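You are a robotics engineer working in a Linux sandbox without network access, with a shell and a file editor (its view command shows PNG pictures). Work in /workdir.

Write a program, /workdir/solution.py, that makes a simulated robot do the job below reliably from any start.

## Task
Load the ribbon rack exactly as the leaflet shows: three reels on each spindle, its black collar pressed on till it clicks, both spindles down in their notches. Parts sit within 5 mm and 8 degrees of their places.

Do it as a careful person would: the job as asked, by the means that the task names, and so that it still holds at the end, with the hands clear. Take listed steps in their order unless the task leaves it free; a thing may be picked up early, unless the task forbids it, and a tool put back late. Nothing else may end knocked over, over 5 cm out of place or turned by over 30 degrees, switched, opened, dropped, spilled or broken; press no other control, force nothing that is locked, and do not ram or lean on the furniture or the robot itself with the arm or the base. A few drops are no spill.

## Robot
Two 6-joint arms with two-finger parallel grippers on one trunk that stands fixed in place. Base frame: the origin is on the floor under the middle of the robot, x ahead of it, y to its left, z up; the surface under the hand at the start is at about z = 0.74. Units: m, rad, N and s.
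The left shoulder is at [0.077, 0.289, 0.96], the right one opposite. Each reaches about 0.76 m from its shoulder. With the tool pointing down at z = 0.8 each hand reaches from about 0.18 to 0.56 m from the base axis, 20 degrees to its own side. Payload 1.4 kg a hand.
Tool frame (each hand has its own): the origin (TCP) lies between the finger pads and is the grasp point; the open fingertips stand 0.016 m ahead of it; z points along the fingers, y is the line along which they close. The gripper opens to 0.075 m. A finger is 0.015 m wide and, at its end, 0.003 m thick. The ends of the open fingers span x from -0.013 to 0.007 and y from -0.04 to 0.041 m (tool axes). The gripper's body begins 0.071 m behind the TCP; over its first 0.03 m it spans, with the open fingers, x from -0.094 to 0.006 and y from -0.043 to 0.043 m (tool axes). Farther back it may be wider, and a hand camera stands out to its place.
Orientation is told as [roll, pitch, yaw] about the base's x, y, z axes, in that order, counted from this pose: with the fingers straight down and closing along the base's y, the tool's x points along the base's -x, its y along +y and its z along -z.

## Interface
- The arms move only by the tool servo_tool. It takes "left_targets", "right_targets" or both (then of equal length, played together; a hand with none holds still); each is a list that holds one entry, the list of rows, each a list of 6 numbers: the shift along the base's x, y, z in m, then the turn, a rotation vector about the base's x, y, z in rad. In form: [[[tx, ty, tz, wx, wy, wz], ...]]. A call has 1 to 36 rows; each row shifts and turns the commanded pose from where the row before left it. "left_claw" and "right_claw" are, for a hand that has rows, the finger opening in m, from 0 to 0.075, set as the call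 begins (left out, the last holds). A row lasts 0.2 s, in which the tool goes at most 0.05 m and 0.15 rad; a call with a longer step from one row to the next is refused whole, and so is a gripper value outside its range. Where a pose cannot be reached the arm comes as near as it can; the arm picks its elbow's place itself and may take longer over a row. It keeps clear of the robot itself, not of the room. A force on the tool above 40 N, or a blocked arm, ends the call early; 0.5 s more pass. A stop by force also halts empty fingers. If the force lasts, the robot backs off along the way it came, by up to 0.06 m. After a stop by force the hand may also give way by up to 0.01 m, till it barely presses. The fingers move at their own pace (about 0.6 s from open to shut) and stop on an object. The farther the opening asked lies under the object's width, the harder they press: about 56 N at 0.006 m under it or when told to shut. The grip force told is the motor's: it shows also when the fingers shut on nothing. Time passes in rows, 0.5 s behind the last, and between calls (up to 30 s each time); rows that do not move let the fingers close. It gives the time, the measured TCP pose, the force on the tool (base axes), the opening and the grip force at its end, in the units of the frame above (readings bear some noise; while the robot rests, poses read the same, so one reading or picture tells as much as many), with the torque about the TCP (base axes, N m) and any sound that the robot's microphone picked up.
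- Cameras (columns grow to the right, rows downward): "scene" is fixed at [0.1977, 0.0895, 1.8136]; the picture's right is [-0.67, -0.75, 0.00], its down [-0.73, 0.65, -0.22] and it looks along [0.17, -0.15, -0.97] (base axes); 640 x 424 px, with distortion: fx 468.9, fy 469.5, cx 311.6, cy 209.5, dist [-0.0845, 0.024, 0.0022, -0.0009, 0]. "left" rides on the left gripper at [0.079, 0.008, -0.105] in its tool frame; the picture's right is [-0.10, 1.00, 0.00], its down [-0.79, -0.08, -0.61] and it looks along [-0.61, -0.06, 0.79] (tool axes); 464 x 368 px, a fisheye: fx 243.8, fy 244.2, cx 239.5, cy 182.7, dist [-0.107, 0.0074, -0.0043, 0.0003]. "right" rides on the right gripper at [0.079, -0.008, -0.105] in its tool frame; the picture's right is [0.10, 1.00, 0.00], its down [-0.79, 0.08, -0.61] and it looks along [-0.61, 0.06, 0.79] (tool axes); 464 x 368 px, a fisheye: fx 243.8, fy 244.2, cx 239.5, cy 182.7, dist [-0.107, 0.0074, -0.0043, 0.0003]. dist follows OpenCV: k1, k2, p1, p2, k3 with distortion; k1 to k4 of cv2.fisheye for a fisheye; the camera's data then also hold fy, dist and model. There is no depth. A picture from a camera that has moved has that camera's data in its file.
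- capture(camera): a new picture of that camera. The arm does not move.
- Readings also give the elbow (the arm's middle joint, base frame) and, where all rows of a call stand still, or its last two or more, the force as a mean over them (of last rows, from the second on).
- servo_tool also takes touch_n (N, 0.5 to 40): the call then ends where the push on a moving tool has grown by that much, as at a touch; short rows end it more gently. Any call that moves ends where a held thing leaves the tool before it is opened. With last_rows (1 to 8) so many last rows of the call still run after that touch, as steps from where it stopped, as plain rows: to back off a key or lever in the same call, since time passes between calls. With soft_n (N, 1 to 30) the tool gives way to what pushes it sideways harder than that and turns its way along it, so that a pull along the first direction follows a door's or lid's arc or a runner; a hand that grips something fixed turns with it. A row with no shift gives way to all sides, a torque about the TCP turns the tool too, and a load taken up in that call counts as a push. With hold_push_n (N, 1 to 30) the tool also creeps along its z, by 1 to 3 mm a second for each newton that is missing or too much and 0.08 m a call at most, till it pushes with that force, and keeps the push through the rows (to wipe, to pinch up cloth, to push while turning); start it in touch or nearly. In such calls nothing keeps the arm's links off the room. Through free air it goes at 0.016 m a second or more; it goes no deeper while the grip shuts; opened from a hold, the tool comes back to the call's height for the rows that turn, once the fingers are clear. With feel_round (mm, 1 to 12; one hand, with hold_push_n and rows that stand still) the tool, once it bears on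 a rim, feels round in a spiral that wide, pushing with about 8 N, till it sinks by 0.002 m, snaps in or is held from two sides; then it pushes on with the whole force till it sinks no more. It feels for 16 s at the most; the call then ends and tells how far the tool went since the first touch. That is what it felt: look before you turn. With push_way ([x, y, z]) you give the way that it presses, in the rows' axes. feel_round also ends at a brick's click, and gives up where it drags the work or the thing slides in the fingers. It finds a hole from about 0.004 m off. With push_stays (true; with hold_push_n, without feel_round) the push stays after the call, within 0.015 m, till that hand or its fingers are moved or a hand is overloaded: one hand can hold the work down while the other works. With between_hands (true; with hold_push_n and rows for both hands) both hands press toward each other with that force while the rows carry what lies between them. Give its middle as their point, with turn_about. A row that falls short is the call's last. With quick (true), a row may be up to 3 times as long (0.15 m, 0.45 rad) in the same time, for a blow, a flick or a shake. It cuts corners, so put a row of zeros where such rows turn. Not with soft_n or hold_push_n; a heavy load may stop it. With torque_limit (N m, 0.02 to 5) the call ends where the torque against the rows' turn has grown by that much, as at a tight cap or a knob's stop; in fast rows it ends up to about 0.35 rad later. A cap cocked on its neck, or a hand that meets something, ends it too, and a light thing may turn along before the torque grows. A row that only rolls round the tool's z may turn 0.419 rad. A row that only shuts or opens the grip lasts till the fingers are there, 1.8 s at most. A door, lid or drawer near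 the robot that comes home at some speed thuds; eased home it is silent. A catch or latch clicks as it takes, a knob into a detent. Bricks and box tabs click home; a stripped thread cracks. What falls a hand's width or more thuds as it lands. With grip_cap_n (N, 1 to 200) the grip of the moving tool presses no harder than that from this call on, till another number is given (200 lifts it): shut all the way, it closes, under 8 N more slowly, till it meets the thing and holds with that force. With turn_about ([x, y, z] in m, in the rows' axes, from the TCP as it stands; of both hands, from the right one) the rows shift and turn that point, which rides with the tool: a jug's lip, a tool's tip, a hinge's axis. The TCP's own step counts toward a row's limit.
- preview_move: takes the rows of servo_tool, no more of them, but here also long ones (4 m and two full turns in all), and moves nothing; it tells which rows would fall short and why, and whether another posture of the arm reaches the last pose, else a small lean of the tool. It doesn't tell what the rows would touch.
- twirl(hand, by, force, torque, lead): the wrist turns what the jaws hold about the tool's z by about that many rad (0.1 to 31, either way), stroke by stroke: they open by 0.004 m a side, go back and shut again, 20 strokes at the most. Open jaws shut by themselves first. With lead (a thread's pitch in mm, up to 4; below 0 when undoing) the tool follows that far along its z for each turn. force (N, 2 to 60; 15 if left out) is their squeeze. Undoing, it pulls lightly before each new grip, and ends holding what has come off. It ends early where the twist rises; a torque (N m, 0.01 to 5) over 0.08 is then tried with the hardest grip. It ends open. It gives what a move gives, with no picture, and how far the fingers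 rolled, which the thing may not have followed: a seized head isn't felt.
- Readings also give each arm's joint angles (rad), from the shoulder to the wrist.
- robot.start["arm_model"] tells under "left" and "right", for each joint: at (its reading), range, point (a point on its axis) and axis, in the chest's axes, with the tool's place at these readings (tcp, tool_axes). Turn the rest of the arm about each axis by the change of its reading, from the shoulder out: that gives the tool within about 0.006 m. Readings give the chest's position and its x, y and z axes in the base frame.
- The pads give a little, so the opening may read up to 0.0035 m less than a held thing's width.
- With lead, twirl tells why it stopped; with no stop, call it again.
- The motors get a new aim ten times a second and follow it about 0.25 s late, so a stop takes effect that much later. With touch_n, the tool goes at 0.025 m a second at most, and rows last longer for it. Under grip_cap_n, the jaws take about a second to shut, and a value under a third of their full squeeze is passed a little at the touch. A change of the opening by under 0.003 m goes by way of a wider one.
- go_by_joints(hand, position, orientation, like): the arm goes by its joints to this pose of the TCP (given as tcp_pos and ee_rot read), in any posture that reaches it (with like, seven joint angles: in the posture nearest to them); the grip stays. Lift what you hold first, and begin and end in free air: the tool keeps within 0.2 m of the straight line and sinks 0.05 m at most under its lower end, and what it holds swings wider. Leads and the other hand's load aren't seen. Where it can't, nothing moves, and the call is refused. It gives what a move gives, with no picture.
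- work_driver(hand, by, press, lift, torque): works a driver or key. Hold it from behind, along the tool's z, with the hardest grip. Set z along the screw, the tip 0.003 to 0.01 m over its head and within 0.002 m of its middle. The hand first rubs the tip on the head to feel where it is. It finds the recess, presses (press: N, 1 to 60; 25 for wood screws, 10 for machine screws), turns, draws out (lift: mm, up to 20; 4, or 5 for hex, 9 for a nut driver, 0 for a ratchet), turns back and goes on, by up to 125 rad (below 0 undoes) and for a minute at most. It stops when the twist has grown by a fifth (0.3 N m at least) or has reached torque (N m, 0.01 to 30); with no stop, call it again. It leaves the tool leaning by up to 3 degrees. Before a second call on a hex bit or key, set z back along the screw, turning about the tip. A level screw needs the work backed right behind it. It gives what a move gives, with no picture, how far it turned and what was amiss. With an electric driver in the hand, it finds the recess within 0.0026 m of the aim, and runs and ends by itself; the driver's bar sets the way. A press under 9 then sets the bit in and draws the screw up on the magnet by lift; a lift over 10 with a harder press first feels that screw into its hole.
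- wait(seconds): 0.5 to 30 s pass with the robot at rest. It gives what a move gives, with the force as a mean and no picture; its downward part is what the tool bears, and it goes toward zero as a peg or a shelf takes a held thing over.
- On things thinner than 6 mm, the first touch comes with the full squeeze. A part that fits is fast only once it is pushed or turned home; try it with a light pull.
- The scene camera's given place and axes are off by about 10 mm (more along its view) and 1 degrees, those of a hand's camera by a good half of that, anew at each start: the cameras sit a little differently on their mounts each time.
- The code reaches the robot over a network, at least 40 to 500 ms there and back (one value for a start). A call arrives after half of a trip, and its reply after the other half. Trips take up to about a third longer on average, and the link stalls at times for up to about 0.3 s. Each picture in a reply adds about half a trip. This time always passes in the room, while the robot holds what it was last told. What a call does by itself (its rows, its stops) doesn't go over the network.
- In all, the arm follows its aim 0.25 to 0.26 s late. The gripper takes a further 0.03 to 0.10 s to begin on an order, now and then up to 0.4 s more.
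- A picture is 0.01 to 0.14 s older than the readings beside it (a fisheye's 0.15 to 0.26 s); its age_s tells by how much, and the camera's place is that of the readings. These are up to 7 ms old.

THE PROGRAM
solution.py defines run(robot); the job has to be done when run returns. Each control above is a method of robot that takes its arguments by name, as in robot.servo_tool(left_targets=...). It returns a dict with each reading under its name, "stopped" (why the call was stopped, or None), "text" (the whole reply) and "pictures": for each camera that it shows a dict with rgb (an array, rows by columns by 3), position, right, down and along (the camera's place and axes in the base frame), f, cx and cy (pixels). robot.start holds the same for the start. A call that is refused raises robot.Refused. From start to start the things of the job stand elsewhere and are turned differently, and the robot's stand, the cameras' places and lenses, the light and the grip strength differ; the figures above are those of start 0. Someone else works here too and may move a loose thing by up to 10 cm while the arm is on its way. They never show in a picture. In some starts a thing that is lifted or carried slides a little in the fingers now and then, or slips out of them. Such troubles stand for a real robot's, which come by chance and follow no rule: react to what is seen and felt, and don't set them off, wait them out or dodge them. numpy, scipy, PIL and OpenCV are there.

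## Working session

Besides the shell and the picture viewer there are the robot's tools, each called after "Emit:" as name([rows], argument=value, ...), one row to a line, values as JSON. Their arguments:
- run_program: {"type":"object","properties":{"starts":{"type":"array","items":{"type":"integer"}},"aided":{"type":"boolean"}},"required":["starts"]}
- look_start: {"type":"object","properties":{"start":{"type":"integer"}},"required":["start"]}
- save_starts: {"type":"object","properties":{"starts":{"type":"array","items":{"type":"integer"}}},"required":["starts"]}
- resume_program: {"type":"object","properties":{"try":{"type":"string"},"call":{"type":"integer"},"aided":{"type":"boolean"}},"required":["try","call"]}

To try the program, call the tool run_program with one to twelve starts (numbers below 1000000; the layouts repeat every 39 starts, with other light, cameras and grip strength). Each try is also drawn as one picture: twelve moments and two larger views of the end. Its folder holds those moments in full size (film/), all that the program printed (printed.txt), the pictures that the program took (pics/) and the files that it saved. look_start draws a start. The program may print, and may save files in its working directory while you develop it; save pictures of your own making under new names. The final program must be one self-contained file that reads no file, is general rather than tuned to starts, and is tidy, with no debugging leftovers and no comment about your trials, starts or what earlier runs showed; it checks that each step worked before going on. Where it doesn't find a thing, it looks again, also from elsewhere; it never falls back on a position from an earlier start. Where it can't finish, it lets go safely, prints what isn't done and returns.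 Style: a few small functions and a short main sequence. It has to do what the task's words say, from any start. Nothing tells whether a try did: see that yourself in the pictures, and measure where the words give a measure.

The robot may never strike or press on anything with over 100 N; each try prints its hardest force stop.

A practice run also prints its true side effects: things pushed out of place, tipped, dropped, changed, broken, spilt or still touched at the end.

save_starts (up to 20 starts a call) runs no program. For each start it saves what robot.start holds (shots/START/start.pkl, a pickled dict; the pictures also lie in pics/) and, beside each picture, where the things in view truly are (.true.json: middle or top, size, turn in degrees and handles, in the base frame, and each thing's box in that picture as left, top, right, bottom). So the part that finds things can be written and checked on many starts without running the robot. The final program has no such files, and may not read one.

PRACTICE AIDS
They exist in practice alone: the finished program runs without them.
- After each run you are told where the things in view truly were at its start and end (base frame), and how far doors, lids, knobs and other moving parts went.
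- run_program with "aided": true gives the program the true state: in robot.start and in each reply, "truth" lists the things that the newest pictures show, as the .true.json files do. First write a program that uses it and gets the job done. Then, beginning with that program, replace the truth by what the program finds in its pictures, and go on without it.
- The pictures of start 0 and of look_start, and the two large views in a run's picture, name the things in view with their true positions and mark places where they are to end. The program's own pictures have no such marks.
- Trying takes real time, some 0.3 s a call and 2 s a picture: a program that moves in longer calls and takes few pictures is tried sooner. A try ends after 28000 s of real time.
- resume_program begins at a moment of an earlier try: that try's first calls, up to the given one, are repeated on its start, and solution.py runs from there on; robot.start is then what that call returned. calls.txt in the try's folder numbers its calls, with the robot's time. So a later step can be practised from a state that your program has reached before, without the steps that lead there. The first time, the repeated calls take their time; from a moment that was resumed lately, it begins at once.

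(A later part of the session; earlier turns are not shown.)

```bash
cd /workdir && cat src/09_plan.py; cat dev/build.py dev/rec.py dev/t_plan.py dev/common.py
```

```text
# ---------------------------------------------------------------- planning moves

# How a kind of part is gripped: the point between the pads that meets its axis, the heights
# on that axis (best first), the hand's leans from it, the opening before and on it, the force.
Style = namedtuple('Style', 'pad heights leans opening width force')
STYLES = {'reel': Style((-0.001, 0, 0.015), (0.005, 0.009), range(-20, 51, 10), WIDE_OPEN, 0.052, 35),
          'collar': Style((-0.001, 0, 0.015), (0.0045, 0.007), range(-30, 51, 10), 0.05, 0.0305, 200),
          'spindle': Style((-0.002, 0, 0.008), (0.07, 0.055), range(-70, 71, 10), 0.04, 0.009, 35),
          'loaded': Style((-0.006, 0, 0.002), (0.064, 0.074), range(-60, 61, 10), 0.068, 0.051, 45)}
# Where a part is to go: its pose at rest, and heights over that: where the hand lets go,
# and where the part may catch on its way down. Last, the spindle that it goes on.
Berth = namedtuple('Berth', 'rest drop rims host', defaults=(-0.003, (), None))
Move = namedtuple('Move', 'cost arm part grip berth')
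PIN_FLOOR, SHOULDER, TIP = 0.001, 0.0985, 0.1285                 # heights of a spindle in a socket
RISE = 0.035                                     # a part is lifted straight by this much


def style_of(part):
    return STYLES['loaded' if part.load else part.kind]


def socket_berth(socket):
    return Berth(pose(socket + PIN_FLOOR * Z), rims=(SOCKET_TOP - PIN_FLOOR,))


def spindle_berth(socket, spindle, part):
    """The place of the next part on a spindle that stands in the socket."""
    if part.kind == 'collar':
        return Berth(pose(socket + SHOULDER * Z), 0.001, (TIP - SHOULDER,), spindle)
    seat = PIN_FLOOR + SHAPES['spindle'][1][1] + len(spindle.load) * part.height
    return Berth(pose(socket + seat * Z), max(0.052 - seat, 0.002), (TIP - seat, SHOULDER - seat), spindle)


def notch_berth(notch):
    return Berth(pose(notch + 0.0642 * Y, np.pi / 2 * X), rims=(0.027, 0.016))


def hover_height(berth):
    return max(berth.rims, default=0.01) + 0.025


def standoff(tools, distance):
    """Poses up and back from these, from which an open hand comes in."""
    return pose(distance * unit(Z - tools[..., :3, 2])) @ tools


def stance_costs(arm, part, tools, rise, host=None):
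    """How awkward each of these poses of the tool is, to take or leave the part at."""
    shape, tools = tools.shape[:-2], tools.reshape(-1, 4, 4)
    costs, opening = np.full(len(tools), np.inf), style_of(part).opening
    good = np.flatnonzero((tools[:, 2, 2] < -0.3) & (leeway(joint_angles(arm.side, arm.cell.board @ tools)) > 0))
    if len(good):
        tools = tools[good]
        joints = arm.solve(np.array([tools, standoff(tools, 0.025), standoff(tools, 0.055), pose(rise * Z) @ tools]))
        slack = leeway(joints).min(0)
        below = GROUND + (host.solids(host.pose) if host else [])
        gap = arm.gaps(joints.reshape(-1, 6), arm.cell.solids(without=[part, host]), opening).reshape(4, -1).min(0)
        clear = (slack > 0.08) & (gap > 0.003) & (arm.gaps(joints[0], below, opening) > 0.001)
        costs[good] = np.where(clear, 0, np.inf) + 4 * np.maximum(1 - gap / 0.02, 0) ** 2 \
            + 2 * np.maximum(1 - slack / 0.35, 0) ** 2 + 0.15 * abs(joints[0, :, 5]) + 0.5 * (1 + tools[:, 2, 2])
    return costs.reshape(shape)


def grip_choices(part, lean):
    """Poses of the tool in the part's frame, in rows that differ in yaw only; and each row's cost."""
    style = style_of(part)
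    choices = mesh(style.heights, [degrees * DEG for degrees in style.leans if abs(degrees) <= lean])
    grips = pose(choices[:, :1] * Z, -choices[:, 1:] * Y) @ DOWN @ pose(-np.array(style.pad))
    balls = gripper_balls(style.opening)
    clear = (distances(apply(grips, balls[:, :3]), part.solids(np.eye(4))) - balls[:, 3]).min(1) > 0.002
    costs = 0.5 * (choices[:, 0] != style.heights[0]) + 2 * (choices[:, 1] - 10 * DEG) ** 2 * (not part.load)
    return YAWS @ grips[clear, None], costs[clear]


def plan(cell, part, berth, start=None):
    """The best way for one hand to take the part, from where it is or from a start, to the berth."""
    start, best = part.pose if start is None else start, Move(np.inf, None, part, None, berth)
    grips, costs = grip_choices(part, 30 if berth.host else 90)
    lift = max(berth.drop, 0)
    release = pose(lift * Z) @ berth.rest
    for arm in cell.arms:
        taking = stance_costs(arm, part, start @ grips, RISE)
        rows = np.isfinite(taking).any(1)
        if rows.any():
            leaving = stance_costs(arm, part, release @ grips[rows], hover_height(berth) - lift, berth.host)
            totals = taking[rows].min(1) + leaving.min(1) + costs[rows]
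            row = totals.argmin()
            if totals[row] < best.cost:
                first, last = grips[rows][row, [taking[rows][row].argmin(), leaving[row].argmin()]]
                best = Move(totals[row], arm, part, first, berth._replace(rest=berth.rest @ last @ inverse(first)))
    return best


def free_spots(cell, part):
    """Berths on the mat with room all round, those first that both hands reach best."""
    places = mesh(np.linspace(-0.115, 0.115, 16), np.linspace(-0.3, 0.3, 41), [0])
    room = np.min([distances(places + height * Z, cell.solids(without=[part])) for height in (0.008, 0.07)], 0)
    room = np.minimum(room, np.min([norm(places - socket) for socket in SOCKETS], 0) - 0.045)
    costs = np.max([norm(places - arm.shoulder) for arm in cell.arms], 0) + 4 * np.maximum(0.06 - room, 0)
    costs[room < 0.04] = np.inf
    for _ in range(6):
        if np.isfinite(costs).any():
            place = places[costs.argmin()]
            costs[norm(places - place) < 0.07] = np.inf
            yield Berth(pose(place))


@contextmanager
def supposing(part, frame):
    """Think of the part as being elsewhere for a while."""
    true, part.pose = part.pose, frame
    yield
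    part.pose = true


def next_move(cell, part, berth):
    """The move to the berth, or a better one before it: of the part, or of what is in its way."""
    best = plan(cell, part, berth)
    if best.cost < 3:
        return best
    least, ends = best.cost, np.array([part.pose, berth.rest])[:, :3, 3]
    others = [other for other in cell.loose if other is not part and other.pose is not None
              and norm(ends - other.pose[:3, 3]).min() < 0.08 + 1.5 * other.height]
    for other in [part] * (not part.load) + others:
        with supposing(other, None):
            if other is not part and plan(cell, part, berth).cost + 1.5 >= least:
                continue
        for spot in free_spots(cell, other):
            first = plan(cell, other, spot)
            if first.cost + 1.5 < least:
                with supposing(other, spot.rest):
                    total = first.cost + 1.5 + plan(cell, part, berth).cost
                if total < least:
                    best, least = first, total
            if least < 4.5:
                return best
    if not np.isfinite(least):
        raise Setback(f'no hand gets the {part.name} part to its place')
    return best
import glob,sys
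src=''.join(open(f).read() for f in sorted(glob.glob('/workdir/src/[0-9]*.py')))
open('/workdir/dev/lib.py','w').write(src)
if len(sys.argv)>1:
    extra='' if sys.argv[1]=='final' else '\n\n'+''.join(open('/workdir/dev/'+a).read() for a in sys.argv[1:])
    open('/workdir/solution.py','w').write(src.rstrip('\n')+'\n'+extra)
"""dev only: records every reply; replays the first calls of an earlier run when resuming."""
import pickle, json, os, traceback, time
class Rec:
    def __init__(s, robot):
        s.robot=robot; s.Refused=robot.Refused; s.calls=[]; s.old=[]; s.start=robot.start; s.notes=[]; s.offline=False
        if robot.start.get('time',0)>0.5 and os.path.exists('/workdir/dev/replay.json'):
            c=json.load(open('/workdir/dev/replay.json')); d=pickle.load(open('/workdir/runs/'+c['from']+'/rec.pkl','rb'))
            s.start=d['start']; s.old=d['calls'][:c['calls']]
    def __getattr__(s,name):
        def call(**k):
            n=len(s.calls)
            if n<len(s.old):
                assert s.old[n][0]==name,(n,name,s.old[n][0])
                s.calls.append(s.old[n]); return s.old[n][2]
            r=getattr(s.robot,name)(**k); s.calls.append((name,k,r)); return r
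        return call
    def dump(s): pickle.dump(dict(start=s.start,calls=s.calls,notes=s.notes),open('rec.pkl','wb'))
def recorded(main):
    def run(robot):
        r=Rec(robot)
        try: main(r)
        except Exception: traceback.print_exc(file=__import__('sys').stdout)
        finally: r.dump()
    return run
import sys,pickle,os,time; sys.path.insert(0,'/workdir/dev')
import lib
from lib import *
from common import load
np.set_printoptions(precision=0,suppress=True,linewidth=200)
def truth_cell(s,robot=None):
    r=pickle.load(open('/workdir/shots/%d/views.pkl'%s,'rb')); d,T=load(s)
    c=Cell.__new__(Cell); c.robot=robot; c.state=d; c.clicks=0; c.board=r['tb']
    ped=hull(mesh((-0.2, min(0.172, c.board[0, 3] - 0.2)), (-0.46, 0.46), (0.8, 0.865)))
    c.furniture=RACK+placed(inverse(c.board),[ped])+leaflet_solid(find_leaflet(list(r['views'].values())),.006)
    c.loose=[]; c.spindles=[]; c.busy=None
    for name,ctr,tilt,yaw in r['parts']:
        if name in('rack','board','leaflet'): continue
        p=Part(name)
        if name=='spindle' and tilt>45:
            V=list(r['views'].values()); turns=pose(turn=np.arange(0,360,3)[:,None]*DEG*Z)@LYING@pose(-p.height/2*Z); turns[:,:3,3]=ctr-turns[:,:3,2]*p.height/2
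            p.pose=turns[presence(V,p,turns).argmax()]
        else: p.pose=resting(ctr,0 if name=='spindle' else SHAPES[p.kind][0][2])
        c.loose.append(p)
    c.arms=[Arm(c,'left'),Arm(c,'right')]
    return c
def full(socket):
    p=Part('spindle'); p.load=[Part(n) for n in RECIPE[0]]; p.pose=socket_berth(socket).rest; return p
def desc(m):
    return '%s:%s%.1f/%.0f'%(m.part.name[:3],m.arm.name[0],m.cost,np.arctan2(-m.grip[2,0],-m.grip[2,2])/DEG) if m.arm else 'inf'
if __name__=='__main__':
  for s in eval(sys.argv[1]):
    if not os.path.exists('/workdir/shots/%d/views.pkl'%s): continue
    c=truth_cell(s); t=time.time(); out=[]
    lay=[[plan(c,full(S),notch_berth(n)) for n in NOTCHES] for S in SOCKETS]
    print(s,c.board[:2,3]*1e3,'lay R',[desc(m) for m in lay[0]],'L',[desc(m) for m in lay[1]])
    for k,names in enumerate(RECIPE):
        S=SOCKETS[int(np.argmin([lay[0][k].cost,lay[1][k].cost+1]))]
        def go(p,b):
            for i in range(4):
                try: m=next_move(c,p,b)
                except Setback: out.append('**FAIL '+p.name); p.pose=b.rest; return
                final=m.part is p and norm((m.berth.rest-b.rest)[:3,3])<1e-3
                out.append(desc(m) if final else '('+desc(m)+')'); m.part.pose=m.berth.rest
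                if final: return
        def choose(n): return min([p for p in c.loose if p.name==n],key=lambda p:norm(p.pose[:3,3]-S))
        sp=choose('spindle'); go(sp,socket_berth(S)); c.loose.remove(sp); c.spindles.append(sp)
        for i,n in enumerate(names):
            p=choose(n); go(p,spindle_berth(S,sp,p)); c.loose.remove(p); sp.load.append(p)
        go(sp,notch_berth(NOTCHES[k])); out.append('|')
    print('    ',' '.join(out),'%.0fs'%(time.time()-t),flush=True)
import pickle, json, numpy as np, cv2
def load(s):
    d=pickle.load(open(f'/workdir/shots/{s}/start.pkl','rb'))
    things={}
    T=[]
    for c in ('scene','left','right'):
        for t in json.load(open(f'/workdir/shots/{s}/pics/000_{c}.true.json'))['things']:
            key=(t['name'],tuple(t['centre']))
            if key not in things: things[key]=t; T.append(t)
    return d,T
def save(name,rgb): cv2.imwrite('/workdir/view/'+name,rgb[...,::-1])
```

```bash
cd /workdir && cat dev/x_base.py dev/x5.py dev/x6.py dev/show.py dev/fake.py; ls runs; ls runs/012*; cat runs/012*/printed.txt | head -80
```

```text
import sys; sys.path.insert(0,'/workdir/dev')
from rec import recorded
np.set_printoptions(precision=1,suppress=True,linewidth=200)
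U=np.repeat([1e3,1/DEG],3)
def hand(place,yaw=0,tilt=0): return pose(place,yaw*DEG*Z)@pose(turn=-tilt*DEG*Y)@DOWN
class XCell:
    def __init__(s,robot):
        s.robot,s.state=robot,robot.start
        s.board=find_board([View(p) for p in s.state['pictures'].values()])
        s.arms={n:XArm(s,n) for n in ('left','right')}
        t=s.state.get('truth')
        if t:
            t=t['things'] if isinstance(t,dict) else t
            b=[x for x in t if 'rack' in x['name']][0]
            s.tb=pose(np.r_[b['centre'][:2],.749],(b['yaw']+90)*DEG*Z)@pose(-.02*X); s.t0=t
    def true(s,name,k=0):
        x=[x for x in s.t0 if name in x['name']][k]; return apply(inverse(s.tb),x['centre'])
class XArm(Arm):
    def __init__(s,cell,name):
        Arm.__init__(s,cell,name); s.cmd=s.reading; s.pics=[]
    def send(s,rows,claw=None,say='',**k):
        if claw is not None: k[s.name+'_claw']=claw
        s.cell.state=r=s.cell.robot.servo_tool(**{s.name+'_targets':[np.array(rows).tolist()]},**k)
        for row in rows: s.cmd=moved(s.cmd,np.array(row,float))
        if say or r['stopped']: print(len(s.cell.robot.calls),say,'at',s.tool[:3,3]*1e3,'lag',step_between(s.reading,s.cmd)*U,'F',s.sensor('ft_force'),'op %.1f'%(s.sensor('opening')*1e3),s.sensor('gripper_force'),'STOP '+r['stopped'] if r['stopped'] else '',{k:v for k,v in r.items() if 'sound' in k})
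        return r
    def path(s,poses,**k):
        rows=step_between(poses[:-1],poses[1:])
        for i in range(0,len(rows),36): r=s.send(rows[i:i+36],**k)
        return r
    def travel(s,goal,**k):
        q=s.solve(goal); assert leeway(q)>0.02,q
        qs=np.linspace(s.joints,q,200); P=chain(s.side,qs)[0]; st=step_between(P[:-1],P[1:])
        n=int(np.maximum(norm(st[:,:3])/.04,norm(st[:,3:])/.13).max()*200)+1
        return s.path(chain(s.side,np.linspace(s.joints,q,n+1))[0],**k)
    def glide(s,goal,pace=.02,**k):
        q=s.solve(goal); assert leeway(q)>0.02,q
        st=step_between(s.reading,chain(s.side,q)[0]); n=int(max(norm(st[:3])/pace,norm(st[3:])/.1))+1
        return s.send([st/n]*n,**k)
    def settle(s,goal,tol=.0005,n=6,say=False):
        for i in range(n):
            e=step_between(s.tool,goal)
            if say: print('   settle',e*U)
            if norm(e[:3])<tol: break
            s.glide(goal)
    def grip(s,w,**k): return s.send([np.zeros(6)],claw=w,**k)
    def picture(s):
        s.cell.state=s.cell.robot.wait(seconds=0.5)
        return s.cell.robot.capture(camera=s.name)['pictures'][s.name]
    def look(s,solids=[],rough=False,pic=None,say=True):
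        v=View(pic or s.picture()); v.pose=s.mount; mask_gripper(v,s.sensor('opening')); t0=s.tool; v.pose=t0@s.mount
        ok=localise(v,solids,rough or not s.lessons)
        if ok: s.learn(v.pose@inverse(s.mount))
        if say: print(len(s.cell.robot.calls),'look',ok,v.quality,'change',step_between(t0,s.tool)*U)
        s.cell.robot.notes.append(dict(call=len(s.cell.robot.calls),cam=s.name,pose=v.pose,mount=s.mount,ok=ok))
        return v
    def calibrate(s,poses):
        s.travel(poses[0]); p=s.picture()
        m=true_mount([p,s.cell.robot.start['pictures'][s.name]],s.mount); print('mount',step_between(s.mount,m)*U); s.mount=m
        s.look(pic=p)
        for g in poses[1:]: s.travel(g); s.look()
def overlay(v,part,frame,solids=[],sc=3,half=90):
    im=cv2.resize(np.clip(v.rgb*1.3,0,255).astype(np.uint8),None,fx=sc,fy=sc,interpolation=cv2.INTER_CUBIC)
    m=np.vstack([placed_marks(pl,outline_marks(k,apply(inverse(pl),v.eye))) for k,pl in part.pieces(frame)]); m=m[v.sees(m[:,0],solids+part.solids(frame))]
    for p in v.project(m[:,0]): cv2.circle(im,tuple(np.round((p+.5)*sc-.5).astype(int).tolist()),1,(0,255,0),-1)
    c=((v.project(apply(frame,part.height/2*Z)[None])[0])*sc).astype(int)
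    im=cv2.copyMakeBorder(im,*[half*sc*2]*4,cv2.BORDER_CONSTANT); c=np.clip(c+half*sc*2,half*sc,[im.shape[1]-half*sc,im.shape[0]-half*sc])
    return im[c[1]-half*sc:c[1]+half*sc,c[0]-half*sc:c[0]+half*sc].copy()
def noted(d,call):
    n=[x for x in d['notes'] if x['call']==call][0]; v=View(d['calls'][call-1][2]['pictures'][n['cam']])
    st=[c[2] for c in d['calls'][:call] if c[0]!='capture'][-1]
    v.pose=n['mount']; mask_gripper(v,st[n['cam']+'_opening']); v.pose=n['pose']; v.tool=n['pose']@inverse(n['mount']); return v
import time
class Cell:
    def __init__(s,robot):
        s.robot,s.state=robot,robot.start
        s.board=find_board([View(p) for p in s.state['pictures'].values()])
        s.arms={n:Arm(s,n) for n in ('left','right')}
        t=s.state['truth']; t=t['things'] if isinstance(t,dict) else t
        b=[x for x in t if 'rack' in x['name']][0]
        s.tb=pose(np.r_[b['centre'][:2],.749],(b['yaw']+90)*DEG*Z)@pose(-.02*X)
        s.parts=[]
        for x in t:
            w=x['name'].split()
            if w[-1] in('reel','collar','spindle'):
                p=Part(w[0] if w[-1]=='reel' else w[-1],np.eye(4)); p.pose=pose(apply(inverse(s.tb),x['centre']),x['tilt']*DEG*Y)@pose(-p.height/2*Z); s.parts.append(p)
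        s.fixed=RACK+[hull(np.array([(x,y,z) for y in (-.4,.4) for x,z in ((.19,-.01),(.33,.26),(.45,-.01))]))]+placed(inverse(s.board),[hull(mesh((-.2,.168),(-.46,.46),(.8,.865)))])
    def solids(s,without=(),fixed=True): return (s.fixed if fixed else [])+[x for p in s.parts if p not in without for x in p.solids()]
    def part(s,name,k=0): return [p for p in s.parts if p.name==name][k]
def N(c): return len(c.robot.calls)
def look(A):
    t0=A.tool; v=A.look(); print(N(A.cell),'look',v.quality,step_between(t0,A.tool)*U)
    A.cell.robot.notes.append(dict(call=N(A.cell),cam=A.name,pose=v.pose,mount=A.mount)); return v
def lag(A): return A.cell.board[:3,:3].T@(A.aim-A.reading)[:3,3]
def steer(A,goal,push=None,gain=.7):
    e=step_between(A.tool,goal)[:3]*gain
    if push is not None: e[2]=-push-lag(A)[2]
    A.command([pose(A.cell.board[:3,:3]@e/2)@A.aim,pose(A.cell.board[:3,:3]@e)@A.aim])
def remeasure(A,v):
    p=A.held; p.pose=A.tool@A.hold
    p.pose,q=p.measure([v],A.cell.solids([p]),[.003,.003,.003,.05,.05,.01]); A.hold=inverse(A.tool)@p.pose; print('   held %.2f'%q,A.hold[:3,3]*1e3,A.hold[:3,2]*57.3)
def pick(A,p,goal,rise=RISE,force=30):
    c=A.cell; G,base=grip_choices(p); t0=time.time()
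    a=stance_costs(A,p,p.pose,G,c.solids([p])); b=stance_costs(A,p,goal,G,c.solids([p]+([c.sp] if p.kind!='spindle' else [])),rise)
    tot=a+(b.min(1)+base)[:,None]; i,j=np.unravel_index(tot.argmin(),tot.shape); print('pick',p.name,i,j,'cost %.2f'%tot[i,j],'t %.1f'%(time.time()-t0)); assert tot[i,j]<99
    A.grip(grip_style(p)[3]); A.travel(A.solve(standoff(p.pose@G[i,j],.055)))
    v=look(A); f,q=p.measure([v],c.solids([p]),[.005,.005,.001,.02,.02,.01]); print('  found %.2f'%q,step_between(p.pose,f)*U); assert q>.35; p.pose=f
    g=p.pose@G[i,j]; A.glide(standoff(g,.02)); A.glide(g,.008)
    for k in range(4):
        if norm(step_between(A.tool,g)[:3])<.0015: break
        steer(A,g,gain=1)
    A.grip(0,force); A.held,A.hold=p,inverse(A.tool)@p.pose; print('  gripped',A.sensor('opening'),step_between(A.tool,g)*U)
    A.glide(pose(RISE*Z)@A.tool); remeasure(A,look(A))
def bring(A,goal,top):
    c=A.cell; p=A.held; G=YAWS@inverse(A.hold)
    b=stance_costs(A,p,goal,G,c.solids([p]+([c.sp] if p.kind!='spindle' else [])),top+.025-goal[2,3]); print('  place cost %.2f'%b.min()); assert b.min()<99
    f=goal@YAWS[b.argmin()]; f[2,3]=top+.025
    A.travel(A.solve(f@inverse(A.hold))); v=look(A); remeasure(A,v); return f,v
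def foot(A): return (A.tool@A.hold)[:3,3]
def sounds(A): return {k:v for k,v in A.cell.state.items() if not k.startswith(('left','right','chest')) and k not in('stopped','text','time','truth','pictures','stops so far')}
def rep(A,f,tag=''): print(N(A.cell),'   ',tag,(foot(A)-f[:3,3]*[1,1,0])*1e3,'lag',lag(A)*1e3,'F',A.sensor('ft_force'),sounds(A))
def sink(A,f,level,rims,n=60):
    """stepwise descent; shuttles where it bears"""
    stuck=0
    for k in range(n):
        z=foot(A)[2]
        if z<level: return True
        near=[r for r in rims if -.003<z-r<.007]
        above=[z-r-.004 for r in rims if z-r>=.007]
        g=f@inverse(A.hold); before=z
        if lag(A)[2]<-.0065:
            stuck+=1
            d=pose(turn=stuck*2.4*Z)[:3,0]*(.003+.0005*min(stuck,4)); a=A.aim
            A.command([pose(d*s)@a for s in (.5,1,1,.66,.33,0,-.33,-.66,-1,-1,-.66,-.33,0)]); rep(A,f,'shuttle')
        else:
            step=.002 if near else min(above+[z-level+.001,.02])
            steer(A,g,push=min(-lag(A)[2]+step,.008+(0 if near else step))); rep(A,f)
    return False
def release(A):
    p=A.held; A.glide(A.tool); A.grip(grip_style(p)[3]); A.held=None; A.glide(standoff(A.tool,.055))
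def main(robot):
    c=Cell(robot); R,L=c.arms['right'],c.arms['left']
    L.travel(L.solve(hand((-.17,.45,.23),10,0)))
    R.travel(R.solve(hand((-.1,-.28,.2),0,0))); R.mount=true_mount([R.picture(),robot.start['pictures']['right']],R.mount); look(R)
    R.travel(R.solve(hand((0,-.15,.17),30,15))); look(R)
    sp=c.sp=c.part('spindle'); S=pose(SOCKETS[0]+.001*Z)
    pick(R,sp,S,.045); f,v=bring(R,S,.019); print(sink(R,f,.003,[.019])); release(R); sp.pose=S
    for k,p in enumerate([c.part('red'),c.part('blue'),c.part('pink'),c.part('collar',0)]):
        level=max(.052,.0315+.022*k); goal=pose(SOCKETS[0]+level*Z)
        pick(R,p,goal,.1535-level,force=30 if k<3 else 200); f,v=bring(R,goal,.1285)
        fr,q=sp.measure([v],c.solids([sp]),[.0005,.0005,.0005,.01,.01,.01],(4,2)); tip=apply(fr,.1275*Z); print('  tip %.2f'%q,(tip-SOCKETS[0])*1e3); f[:2,3]=tip[:2]
        if k==3: break
        print(sink(R,f,level+.002,[.1285,.098])); release(R); c.parts.remove(p); sp.load.append(p)
    print('COLLAR at call',N(c))
    more(c,R,f,sp)
def more(c,R,f,sp):
    print(sink(R,f,.105,[.1285],40)); look(R)
run=recorded(main)
import time
class Cell:
    def __init__(s,robot):
        s.robot,s.state=robot,robot.start
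        s.board=find_board([View(p) for p in s.state['pictures'].values()])
        s.arms={n:Arm(s,n) for n in ('left','right')}
        t=s.state['truth']; t=t['things'] if isinstance(t,dict) else t
        b=[x for x in t if 'rack' in x['name']][0]
        s.tb=pose(np.r_[b['centre'][:2],.749],(b['yaw']+90)*DEG*Z)@pose(-.02*X)
        s.parts=[]
        for x in t:
            w=x['name'].split()
            if w[-1] in('reel','collar','spindle'):
                p=Part(w[0] if w[-1]=='reel' else w[-1],np.eye(4)); p.pose=pose(apply(inverse(s.tb),x['centre']),x['tilt']*DEG*Y)@pose(-p.height/2*Z); s.parts.append(p)
        s.fixed=RACK+[hull(np.array([(x,y,z) for y in (-.4,.4) for x,z in ((.19,-.01),(.33,.26),(.45,-.01))]))]+placed(inverse(s.board),[hull(mesh((-.2,.168),(-.46,.46),(.8,.865)))])
    def solids(s,without=(),fixed=True): return (s.fixed if fixed else [])+[x for p in s.parts if p not in without for x in p.solids()]
    def part(s,name,k=0): return [p for p in s.parts if p.name==name][k]
def N(c): return len(c.robot.calls)
def look(A):
    t0=A.tool; v=A.look(); print(N(A.cell),'look',v.quality,step_between(t0,A.tool)*U)
    A.cell.robot.notes.append(dict(call=N(A.cell),cam=A.name,pose=v.pose,mount=A.mount)); return v
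def lag(A): return A.cell.board[:3,:3].T@(A.aim-A.reading)[:3,3]
def steer(A,goal,push=None,gain=.7):
    e=step_between(A.tool,goal)[:3]*gain
    if push is not None: e[2]=-push-lag(A)[2]
    A.command([pose(A.cell.board[:3,:3]@e/2)@A.aim,pose(A.cell.board[:3,:3]@e)@A.aim])
def remeasure(A,v):
    p=A.held; p.pose=A.tool@A.hold
    p.pose,q=p.measure([v],A.cell.solids([p]),[.003,.003,.003,.05,.05,.01]); A.hold=inverse(A.tool)@p.pose; print('   held %.2f'%q,A.hold[:3,3]*1e3,A.hold[:3,2]*57.3)
def pick(A,p,goal,rise=RISE,force=30):
    c=A.cell; G,base=grip_choices(p); t0=time.time()
    a=stance_costs(A,p,p.pose,G,c.solids([p])); b=stance_costs(A,p,goal,G,c.solids([p]+([c.sp] if p.kind!='spindle' else [])),rise)
    tot=a+(b.min(1)+base)[:,None]; i,j=np.unravel_index(tot.argmin(),tot.shape); print('pick',p.name,i,j,'cost %.2f'%tot[i,j],'t %.1f'%(time.time()-t0)); assert tot[i,j]<99
    A.grip(grip_style(p)[3]); A.travel(A.solve(standoff(p.pose@G[i,j],.055)))
    v=look(A); f,q=p.measure([v],c.solids([p]),[.005,.005,.001,.02,.02,.01]); print('  found %.2f'%q,step_between(p.pose,f)*U); assert q>.35; p.pose=f
    g=p.pose@G[i,j]; A.glide(standoff(g,.02)); A.glide(g,.008)
    for k in range(4):
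        if norm(step_between(A.tool,g)[:3])<.0015: break
        steer(A,g,gain=1)
    A.grip(0,force); A.held,A.hold=p,inverse(A.tool)@p.pose; print('  gripped',A.sensor('opening'),step_between(A.tool,g)*U)
    A.glide(pose(RISE*Z)@A.tool); remeasure(A,look(A))
def bring(A,goal,top):
    c=A.cell; p=A.held; G=YAWS@inverse(A.hold)
    b=stance_costs(A,p,goal,G,c.solids([p]+([c.sp] if p.kind!='spindle' else [])),top+.025-goal[2,3]); print('  place cost %.2f'%b.min()); assert b.min()<99
    f=goal@YAWS[b.argmin()]; f[2,3]=top+.025
    A.travel(A.solve(f@inverse(A.hold))); v=look(A); remeasure(A,v); return f,v
def foot(A): return (A.tool@A.hold)[:3,3]
def sounds(A): return {k:v for k,v in A.cell.state.items() if not k.startswith(('left','right','chest')) and k not in('stopped','text','time','truth','pictures','stops so far')}
def rep(A,f,tag=''): print(N(A.cell),'   ',tag,(foot(A)-f[:3,3]*[1,1,0])*1e3,'lag',lag(A)*1e3,'F',A.sensor('ft_force'))
def sink(A,f,level,rims,n=60):
    """stepwise descent; shuttles where it bears"""
    stuck=0
    for k in range(n):
        z=foot(A)[2]
        if z<level: return True
        near=[r for r in rims if -.003<z-r<.007]
        above=[z-r-.004 for r in rims if z-r>=.007]
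        g=f@inverse(A.hold); before=z
        if lag(A)[2]<-.0065:
            stuck+=1
            d=pose(turn=stuck*2.4*Z)[:3,0]*(.003+.0005*min(stuck,4)); a=A.aim
            A.command([pose(d*s)@a for s in (.5,1,1,.66,.33,0,-.33,-.66,-1,-1,-.66,-.33,0)]); rep(A,f,'shuttle')
        else:
            step=.002 if near else min(above+[z-level+.001,.02])
            steer(A,g,push=min(-lag(A)[2]+step,.008+(0 if near else step))); rep(A,f)
    return False
def release(A):
    p=A.held; A.glide(A.tool); A.grip(grip_style(p)[3]); A.held=None; A.glide(standoff(A.tool,.055))
def main(robot):
    c=Cell(robot); R,L=c.arms['right'],c.arms['left']
    L.travel(L.solve(hand((-.17,.45,.23),10,0)))
    R.travel(R.solve(hand((-.1,-.28,.2),0,0))); R.mount=true_mount([R.picture(),robot.start['pictures']['right']],R.mount); look(R)
    R.travel(R.solve(hand((0,-.15,.17),30,15))); look(R)
    sp=c.sp=c.part('spindle'); S=pose(SOCKETS[0]+.001*Z)
    pick(R,sp,S,.045); f,v=bring(R,S,.019)
    def goto(off,z):
        g=pose(np.r_[off,z]*1e-3+SOCKETS[0]-f[:3,3])@f@inverse(R.hold); R.glide(g,.01); steer(R,g); rep(R,f,'hover')
    for off,rad,push in (((2,0),5,8),((-2,1.5),5,8),((0,-3),6,5),((1,1),3,5),((3,2),8,10)):
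        goto(off,32); goto(off,22)
        t0=c.state['time']; feel(R,rad,push); rep(R,f,'felt %.1fs'%(c.state['time']-t0))
        R.glide(pose((.03-foot(R)[2])*Z)@R.tool,.01); rep(R,f,'up')
    remeasure(R,look(R))
def feel(A,rad,push,n=1):
    c=A.cell; c.state=c.robot.servo_tool(**{A.name+'_targets':[[[0.]*6]*n]},hold_push_n=push,feel_round=rad,push_way=[0,0,-1])
    print('\n'.join(l for l in c.state['text'].split('\n') if not l.startswith(('left','right','chest','time')))[:600]); A.aim=A.reading
run=recorded(main)
"""show.py run scale cols call[:x0,y0,x1,y1] ... -> view/m.png"""
import sys,pickle,glob,cv2,numpy as np
def rec(run): return pickle.load(open(glob.glob('/workdir/runs/%03d_*/rec.pkl'%int(run))[0],'rb'))
def tile(ims,cols,name='m.png'):
    h=max(i.shape[0] for i in ims); w=max(i.shape[1] for i in ims)
    ims=[cv2.copyMakeBorder(i,0,h-i.shape[0],0,w-i.shape[1],cv2.BORDER_CONSTANT) for i in ims]
    while len(ims)%cols: ims.append(ims[0]*0)
    cv2.imwrite('/workdir/view/'+name,np.vstack([np.hstack(ims[i:i+cols]) for i in range(0,len(ims),cols)])[...,::-1])
if __name__=='__main__':
    d=rec(sys.argv[1]); sc=float(sys.argv[2]); ims=[]; A=sys.argv[4:]
    caps=[i+1 for i,c in enumerate(d['calls']) if c[0]=='capture']
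    if len(A)==1 and '-' in A[0]: a,b=map(int,A[0].split('-')); A=[str(c) for c in caps if a<=c<=b]
    for a in A:
        n,_,c=a.partition(':'); n=min(caps,key=lambda k:abs(k-int(n)))
        cam,p=list(d['calls'][n-1][2]['pictures'].items())[0]; im=p['rgb']
        if c: c=list(map(int,c.split(','))); im=im[c[1]:c[3],c[0]:c[2]]
        im=cv2.resize(im,None,fx=sc,fy=sc,interpolation=cv2.INTER_CUBIC if sc>=1 else cv2.INTER_AREA)
        cv2.putText(im,'%d %s'%(n,cam),(3,14),0,0.5,(255,255,0),1); ims.append(im)
    tile(ims,int(sys.argv[3]))
"""offline: replay recorded calls then stop at the first live call"""
import pickle,sys,glob,json,importlib.util,os
run,n=int(sys.argv[1]),int(sys.argv[2]) if len(sys.argv)>2 else 10**6
d=glob.glob('/workdir/runs/%03d_*'%run)[0]
R=pickle.load(open(d+'/rec.pkl','rb'))
class Stop(BaseException): pass
class Fake:
    Refused=RuntimeError
    def __init__(s): s.start=R['start']; s.k=0
    def __getattr__(s,name):
        def call(**k):
            if s.k>=min(n,len(R['calls'])): print('END OF RECORD at',s.k,name); raise Stop
            c=R['calls'][s.k]; s.k+=1
            if c[0]!=name: print('DIVERGED at',s.k,name,c[0]); raise Stop
            return c[2]
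        return call
os.makedirs('/tmp/fake',exist_ok=True); os.chdir('/tmp/fake')
spec=importlib.util.spec_from_file_location('solution','/workdir/solution.py'); m=importlib.util.module_from_spec(spec); spec.loader.exec_module(m)
try: m.run(Fake())
except Stop: pass
003_start0
004_start0
005_start9
006_start0
007_start0
008_start0
009_start0
010_start0
011_start0
012_start0
calls.txt
film
film.png
pics
printed.txt
rec.pkl
solution.py
4 look (np.int64(634), 841) [ 7.3 -8.3 -0.6 -1.3 -1.5  4.4]
6 look (np.int64(830), 1079) [-0.4 -2.8 -0.3 -0.1  0.3 -0.2]
pick spindle 10 1 cost 0.13 t 2.2
9 look (np.int64(470), 595) [-1.2  1.5 -1.3 -0.  -0.2  0.2]
  found 0.80 [-0.2 -0.  -0.6  0.2 -0.1 -0. ]
  gripped 0.0091 [ 1.  -0.5  2.9  0.1  0.1  0. ]
15 look (np.int64(473), 554) [-0.3  0.1 -1.1 -0.1  0.   0. ]
   held 0.62 [19.4  1.  71.1] [-20.2  -0.8 -53.6]
  place cost 0.04
17 look (np.int64(849), 1092) [-0.3 -1.1  0.6  0.  -0.1 -0.2]
   held 0.75 [20.1  0.3 69.4] [-19.7  -0.1 -53.8]
19     hover [ 1.  -1.  31.5] lag [ 2.4  0.9 -0.3] F [0.9 1.5 0. ]
21     hover [ 1.7 -0.6 22.9] lag [ 0.3  0.4 -3. ] F [-0.7 -0.5  0.5]
the right tool went since the first touch: [0.0143, 0.0038, -0.0026]
22     felt 3.6s [24.1  5.7 17. ] lag [0. 0. 0.] F [5.6 1.4 6.4]
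23     up [16.8  3.8 16.3] lag [ 5.8  1.3 13.4] F [1.7 0.1 0.5]
25     hover [-16.9  -2.5  24.6] lag [20.8  5.3 19.6] F [-3.7 -0.3 -0.7]
27     hover [-14.7  -1.9  14. ] lag [20.9  5.  20.3] F [-4.7 -0.9 -0.1]
the right tool went since the first touch: [0.0143, 0.0039, -0.005]
28     felt 4.6s [ 5.8  2.8 -2.4] lag [0. 0. 0.] F [3.1 0.9 7.1]
29     up [-21.1  -2.9   7.1] lag [21.1  3.5 22.7] F [-0.6 -0.2 -3.4]
31     hover [-10.5  -5.7  27.5] lag [19.5  2.6 19.2] F [-6.3 -0.1 -0.5]
33     hover [-12.1  -5.5  16.3] lag [20.8  3.3 18.4] F [-5.8 -1.4 -0.3]
the right tool went since the first touch: [0.0151, 0.0079, -0.0229]
stopped in row 1 (right hand): it sank and bears again, or is held from two sides; the commanded pose is now the measured one
34     felt 9.4s [  9.5   5.8 -34.3] lag [0. 0. 0.] F [ 0.6 -0.1 -0.8]
35     up [ 3.7  4.  23.3] lag [4.5 1.3 6.6] F [ 0.   0.3 -1.6]
37     hover [-3.1  0.4 29.2] lag [5.2 0.6 5.7] F [-0.5 -0.1 -0.3]
39     hover [-2.5  0.5 20. ] lag [4.4 1.5 1.6] F [-7.2 -2.1 -0.4]
the right tool went since the first touch: [0.0009, 0.0001, 0.0]
40     felt 21.3s [  6.9   3.6 -35.6] lag [0. 0. 0.] F [-5.3 -1.3 10.7]
41     up [-22.4  -2.6   5.5] lag [23.3  3.8 23.7] F [-2.9 -0.8 -2. ]
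43     hover [-8.2 -0.2 25. ] lag [20.8  2.8 19.6] F [-4.   0.   0.2]
45     hover [-9.3 -0.5 15.7] lag [21.3  4.5 20.3] F [-3.3 -0.6 -0.2]
the right tool went since the first touch: [0.0001, -0.0007, 0.0002]
46     felt 20.9s [ -4.2   0.6 -36.3] lag [0. 0. 0.] F [ 0.2  0.6 11.9]
47     up [-22.7  -9.    2. ] lag [15.4  7.1 28. ] F [-0.8 -0.2 -1.8]
48 look (np.int64(800), 1025) [-0.8  2.3 -0.7 -0.   0.2  0.2]
   held 0.19 [18.9  1.4 66.3] [-17.6  -1.2 -54.5]
```

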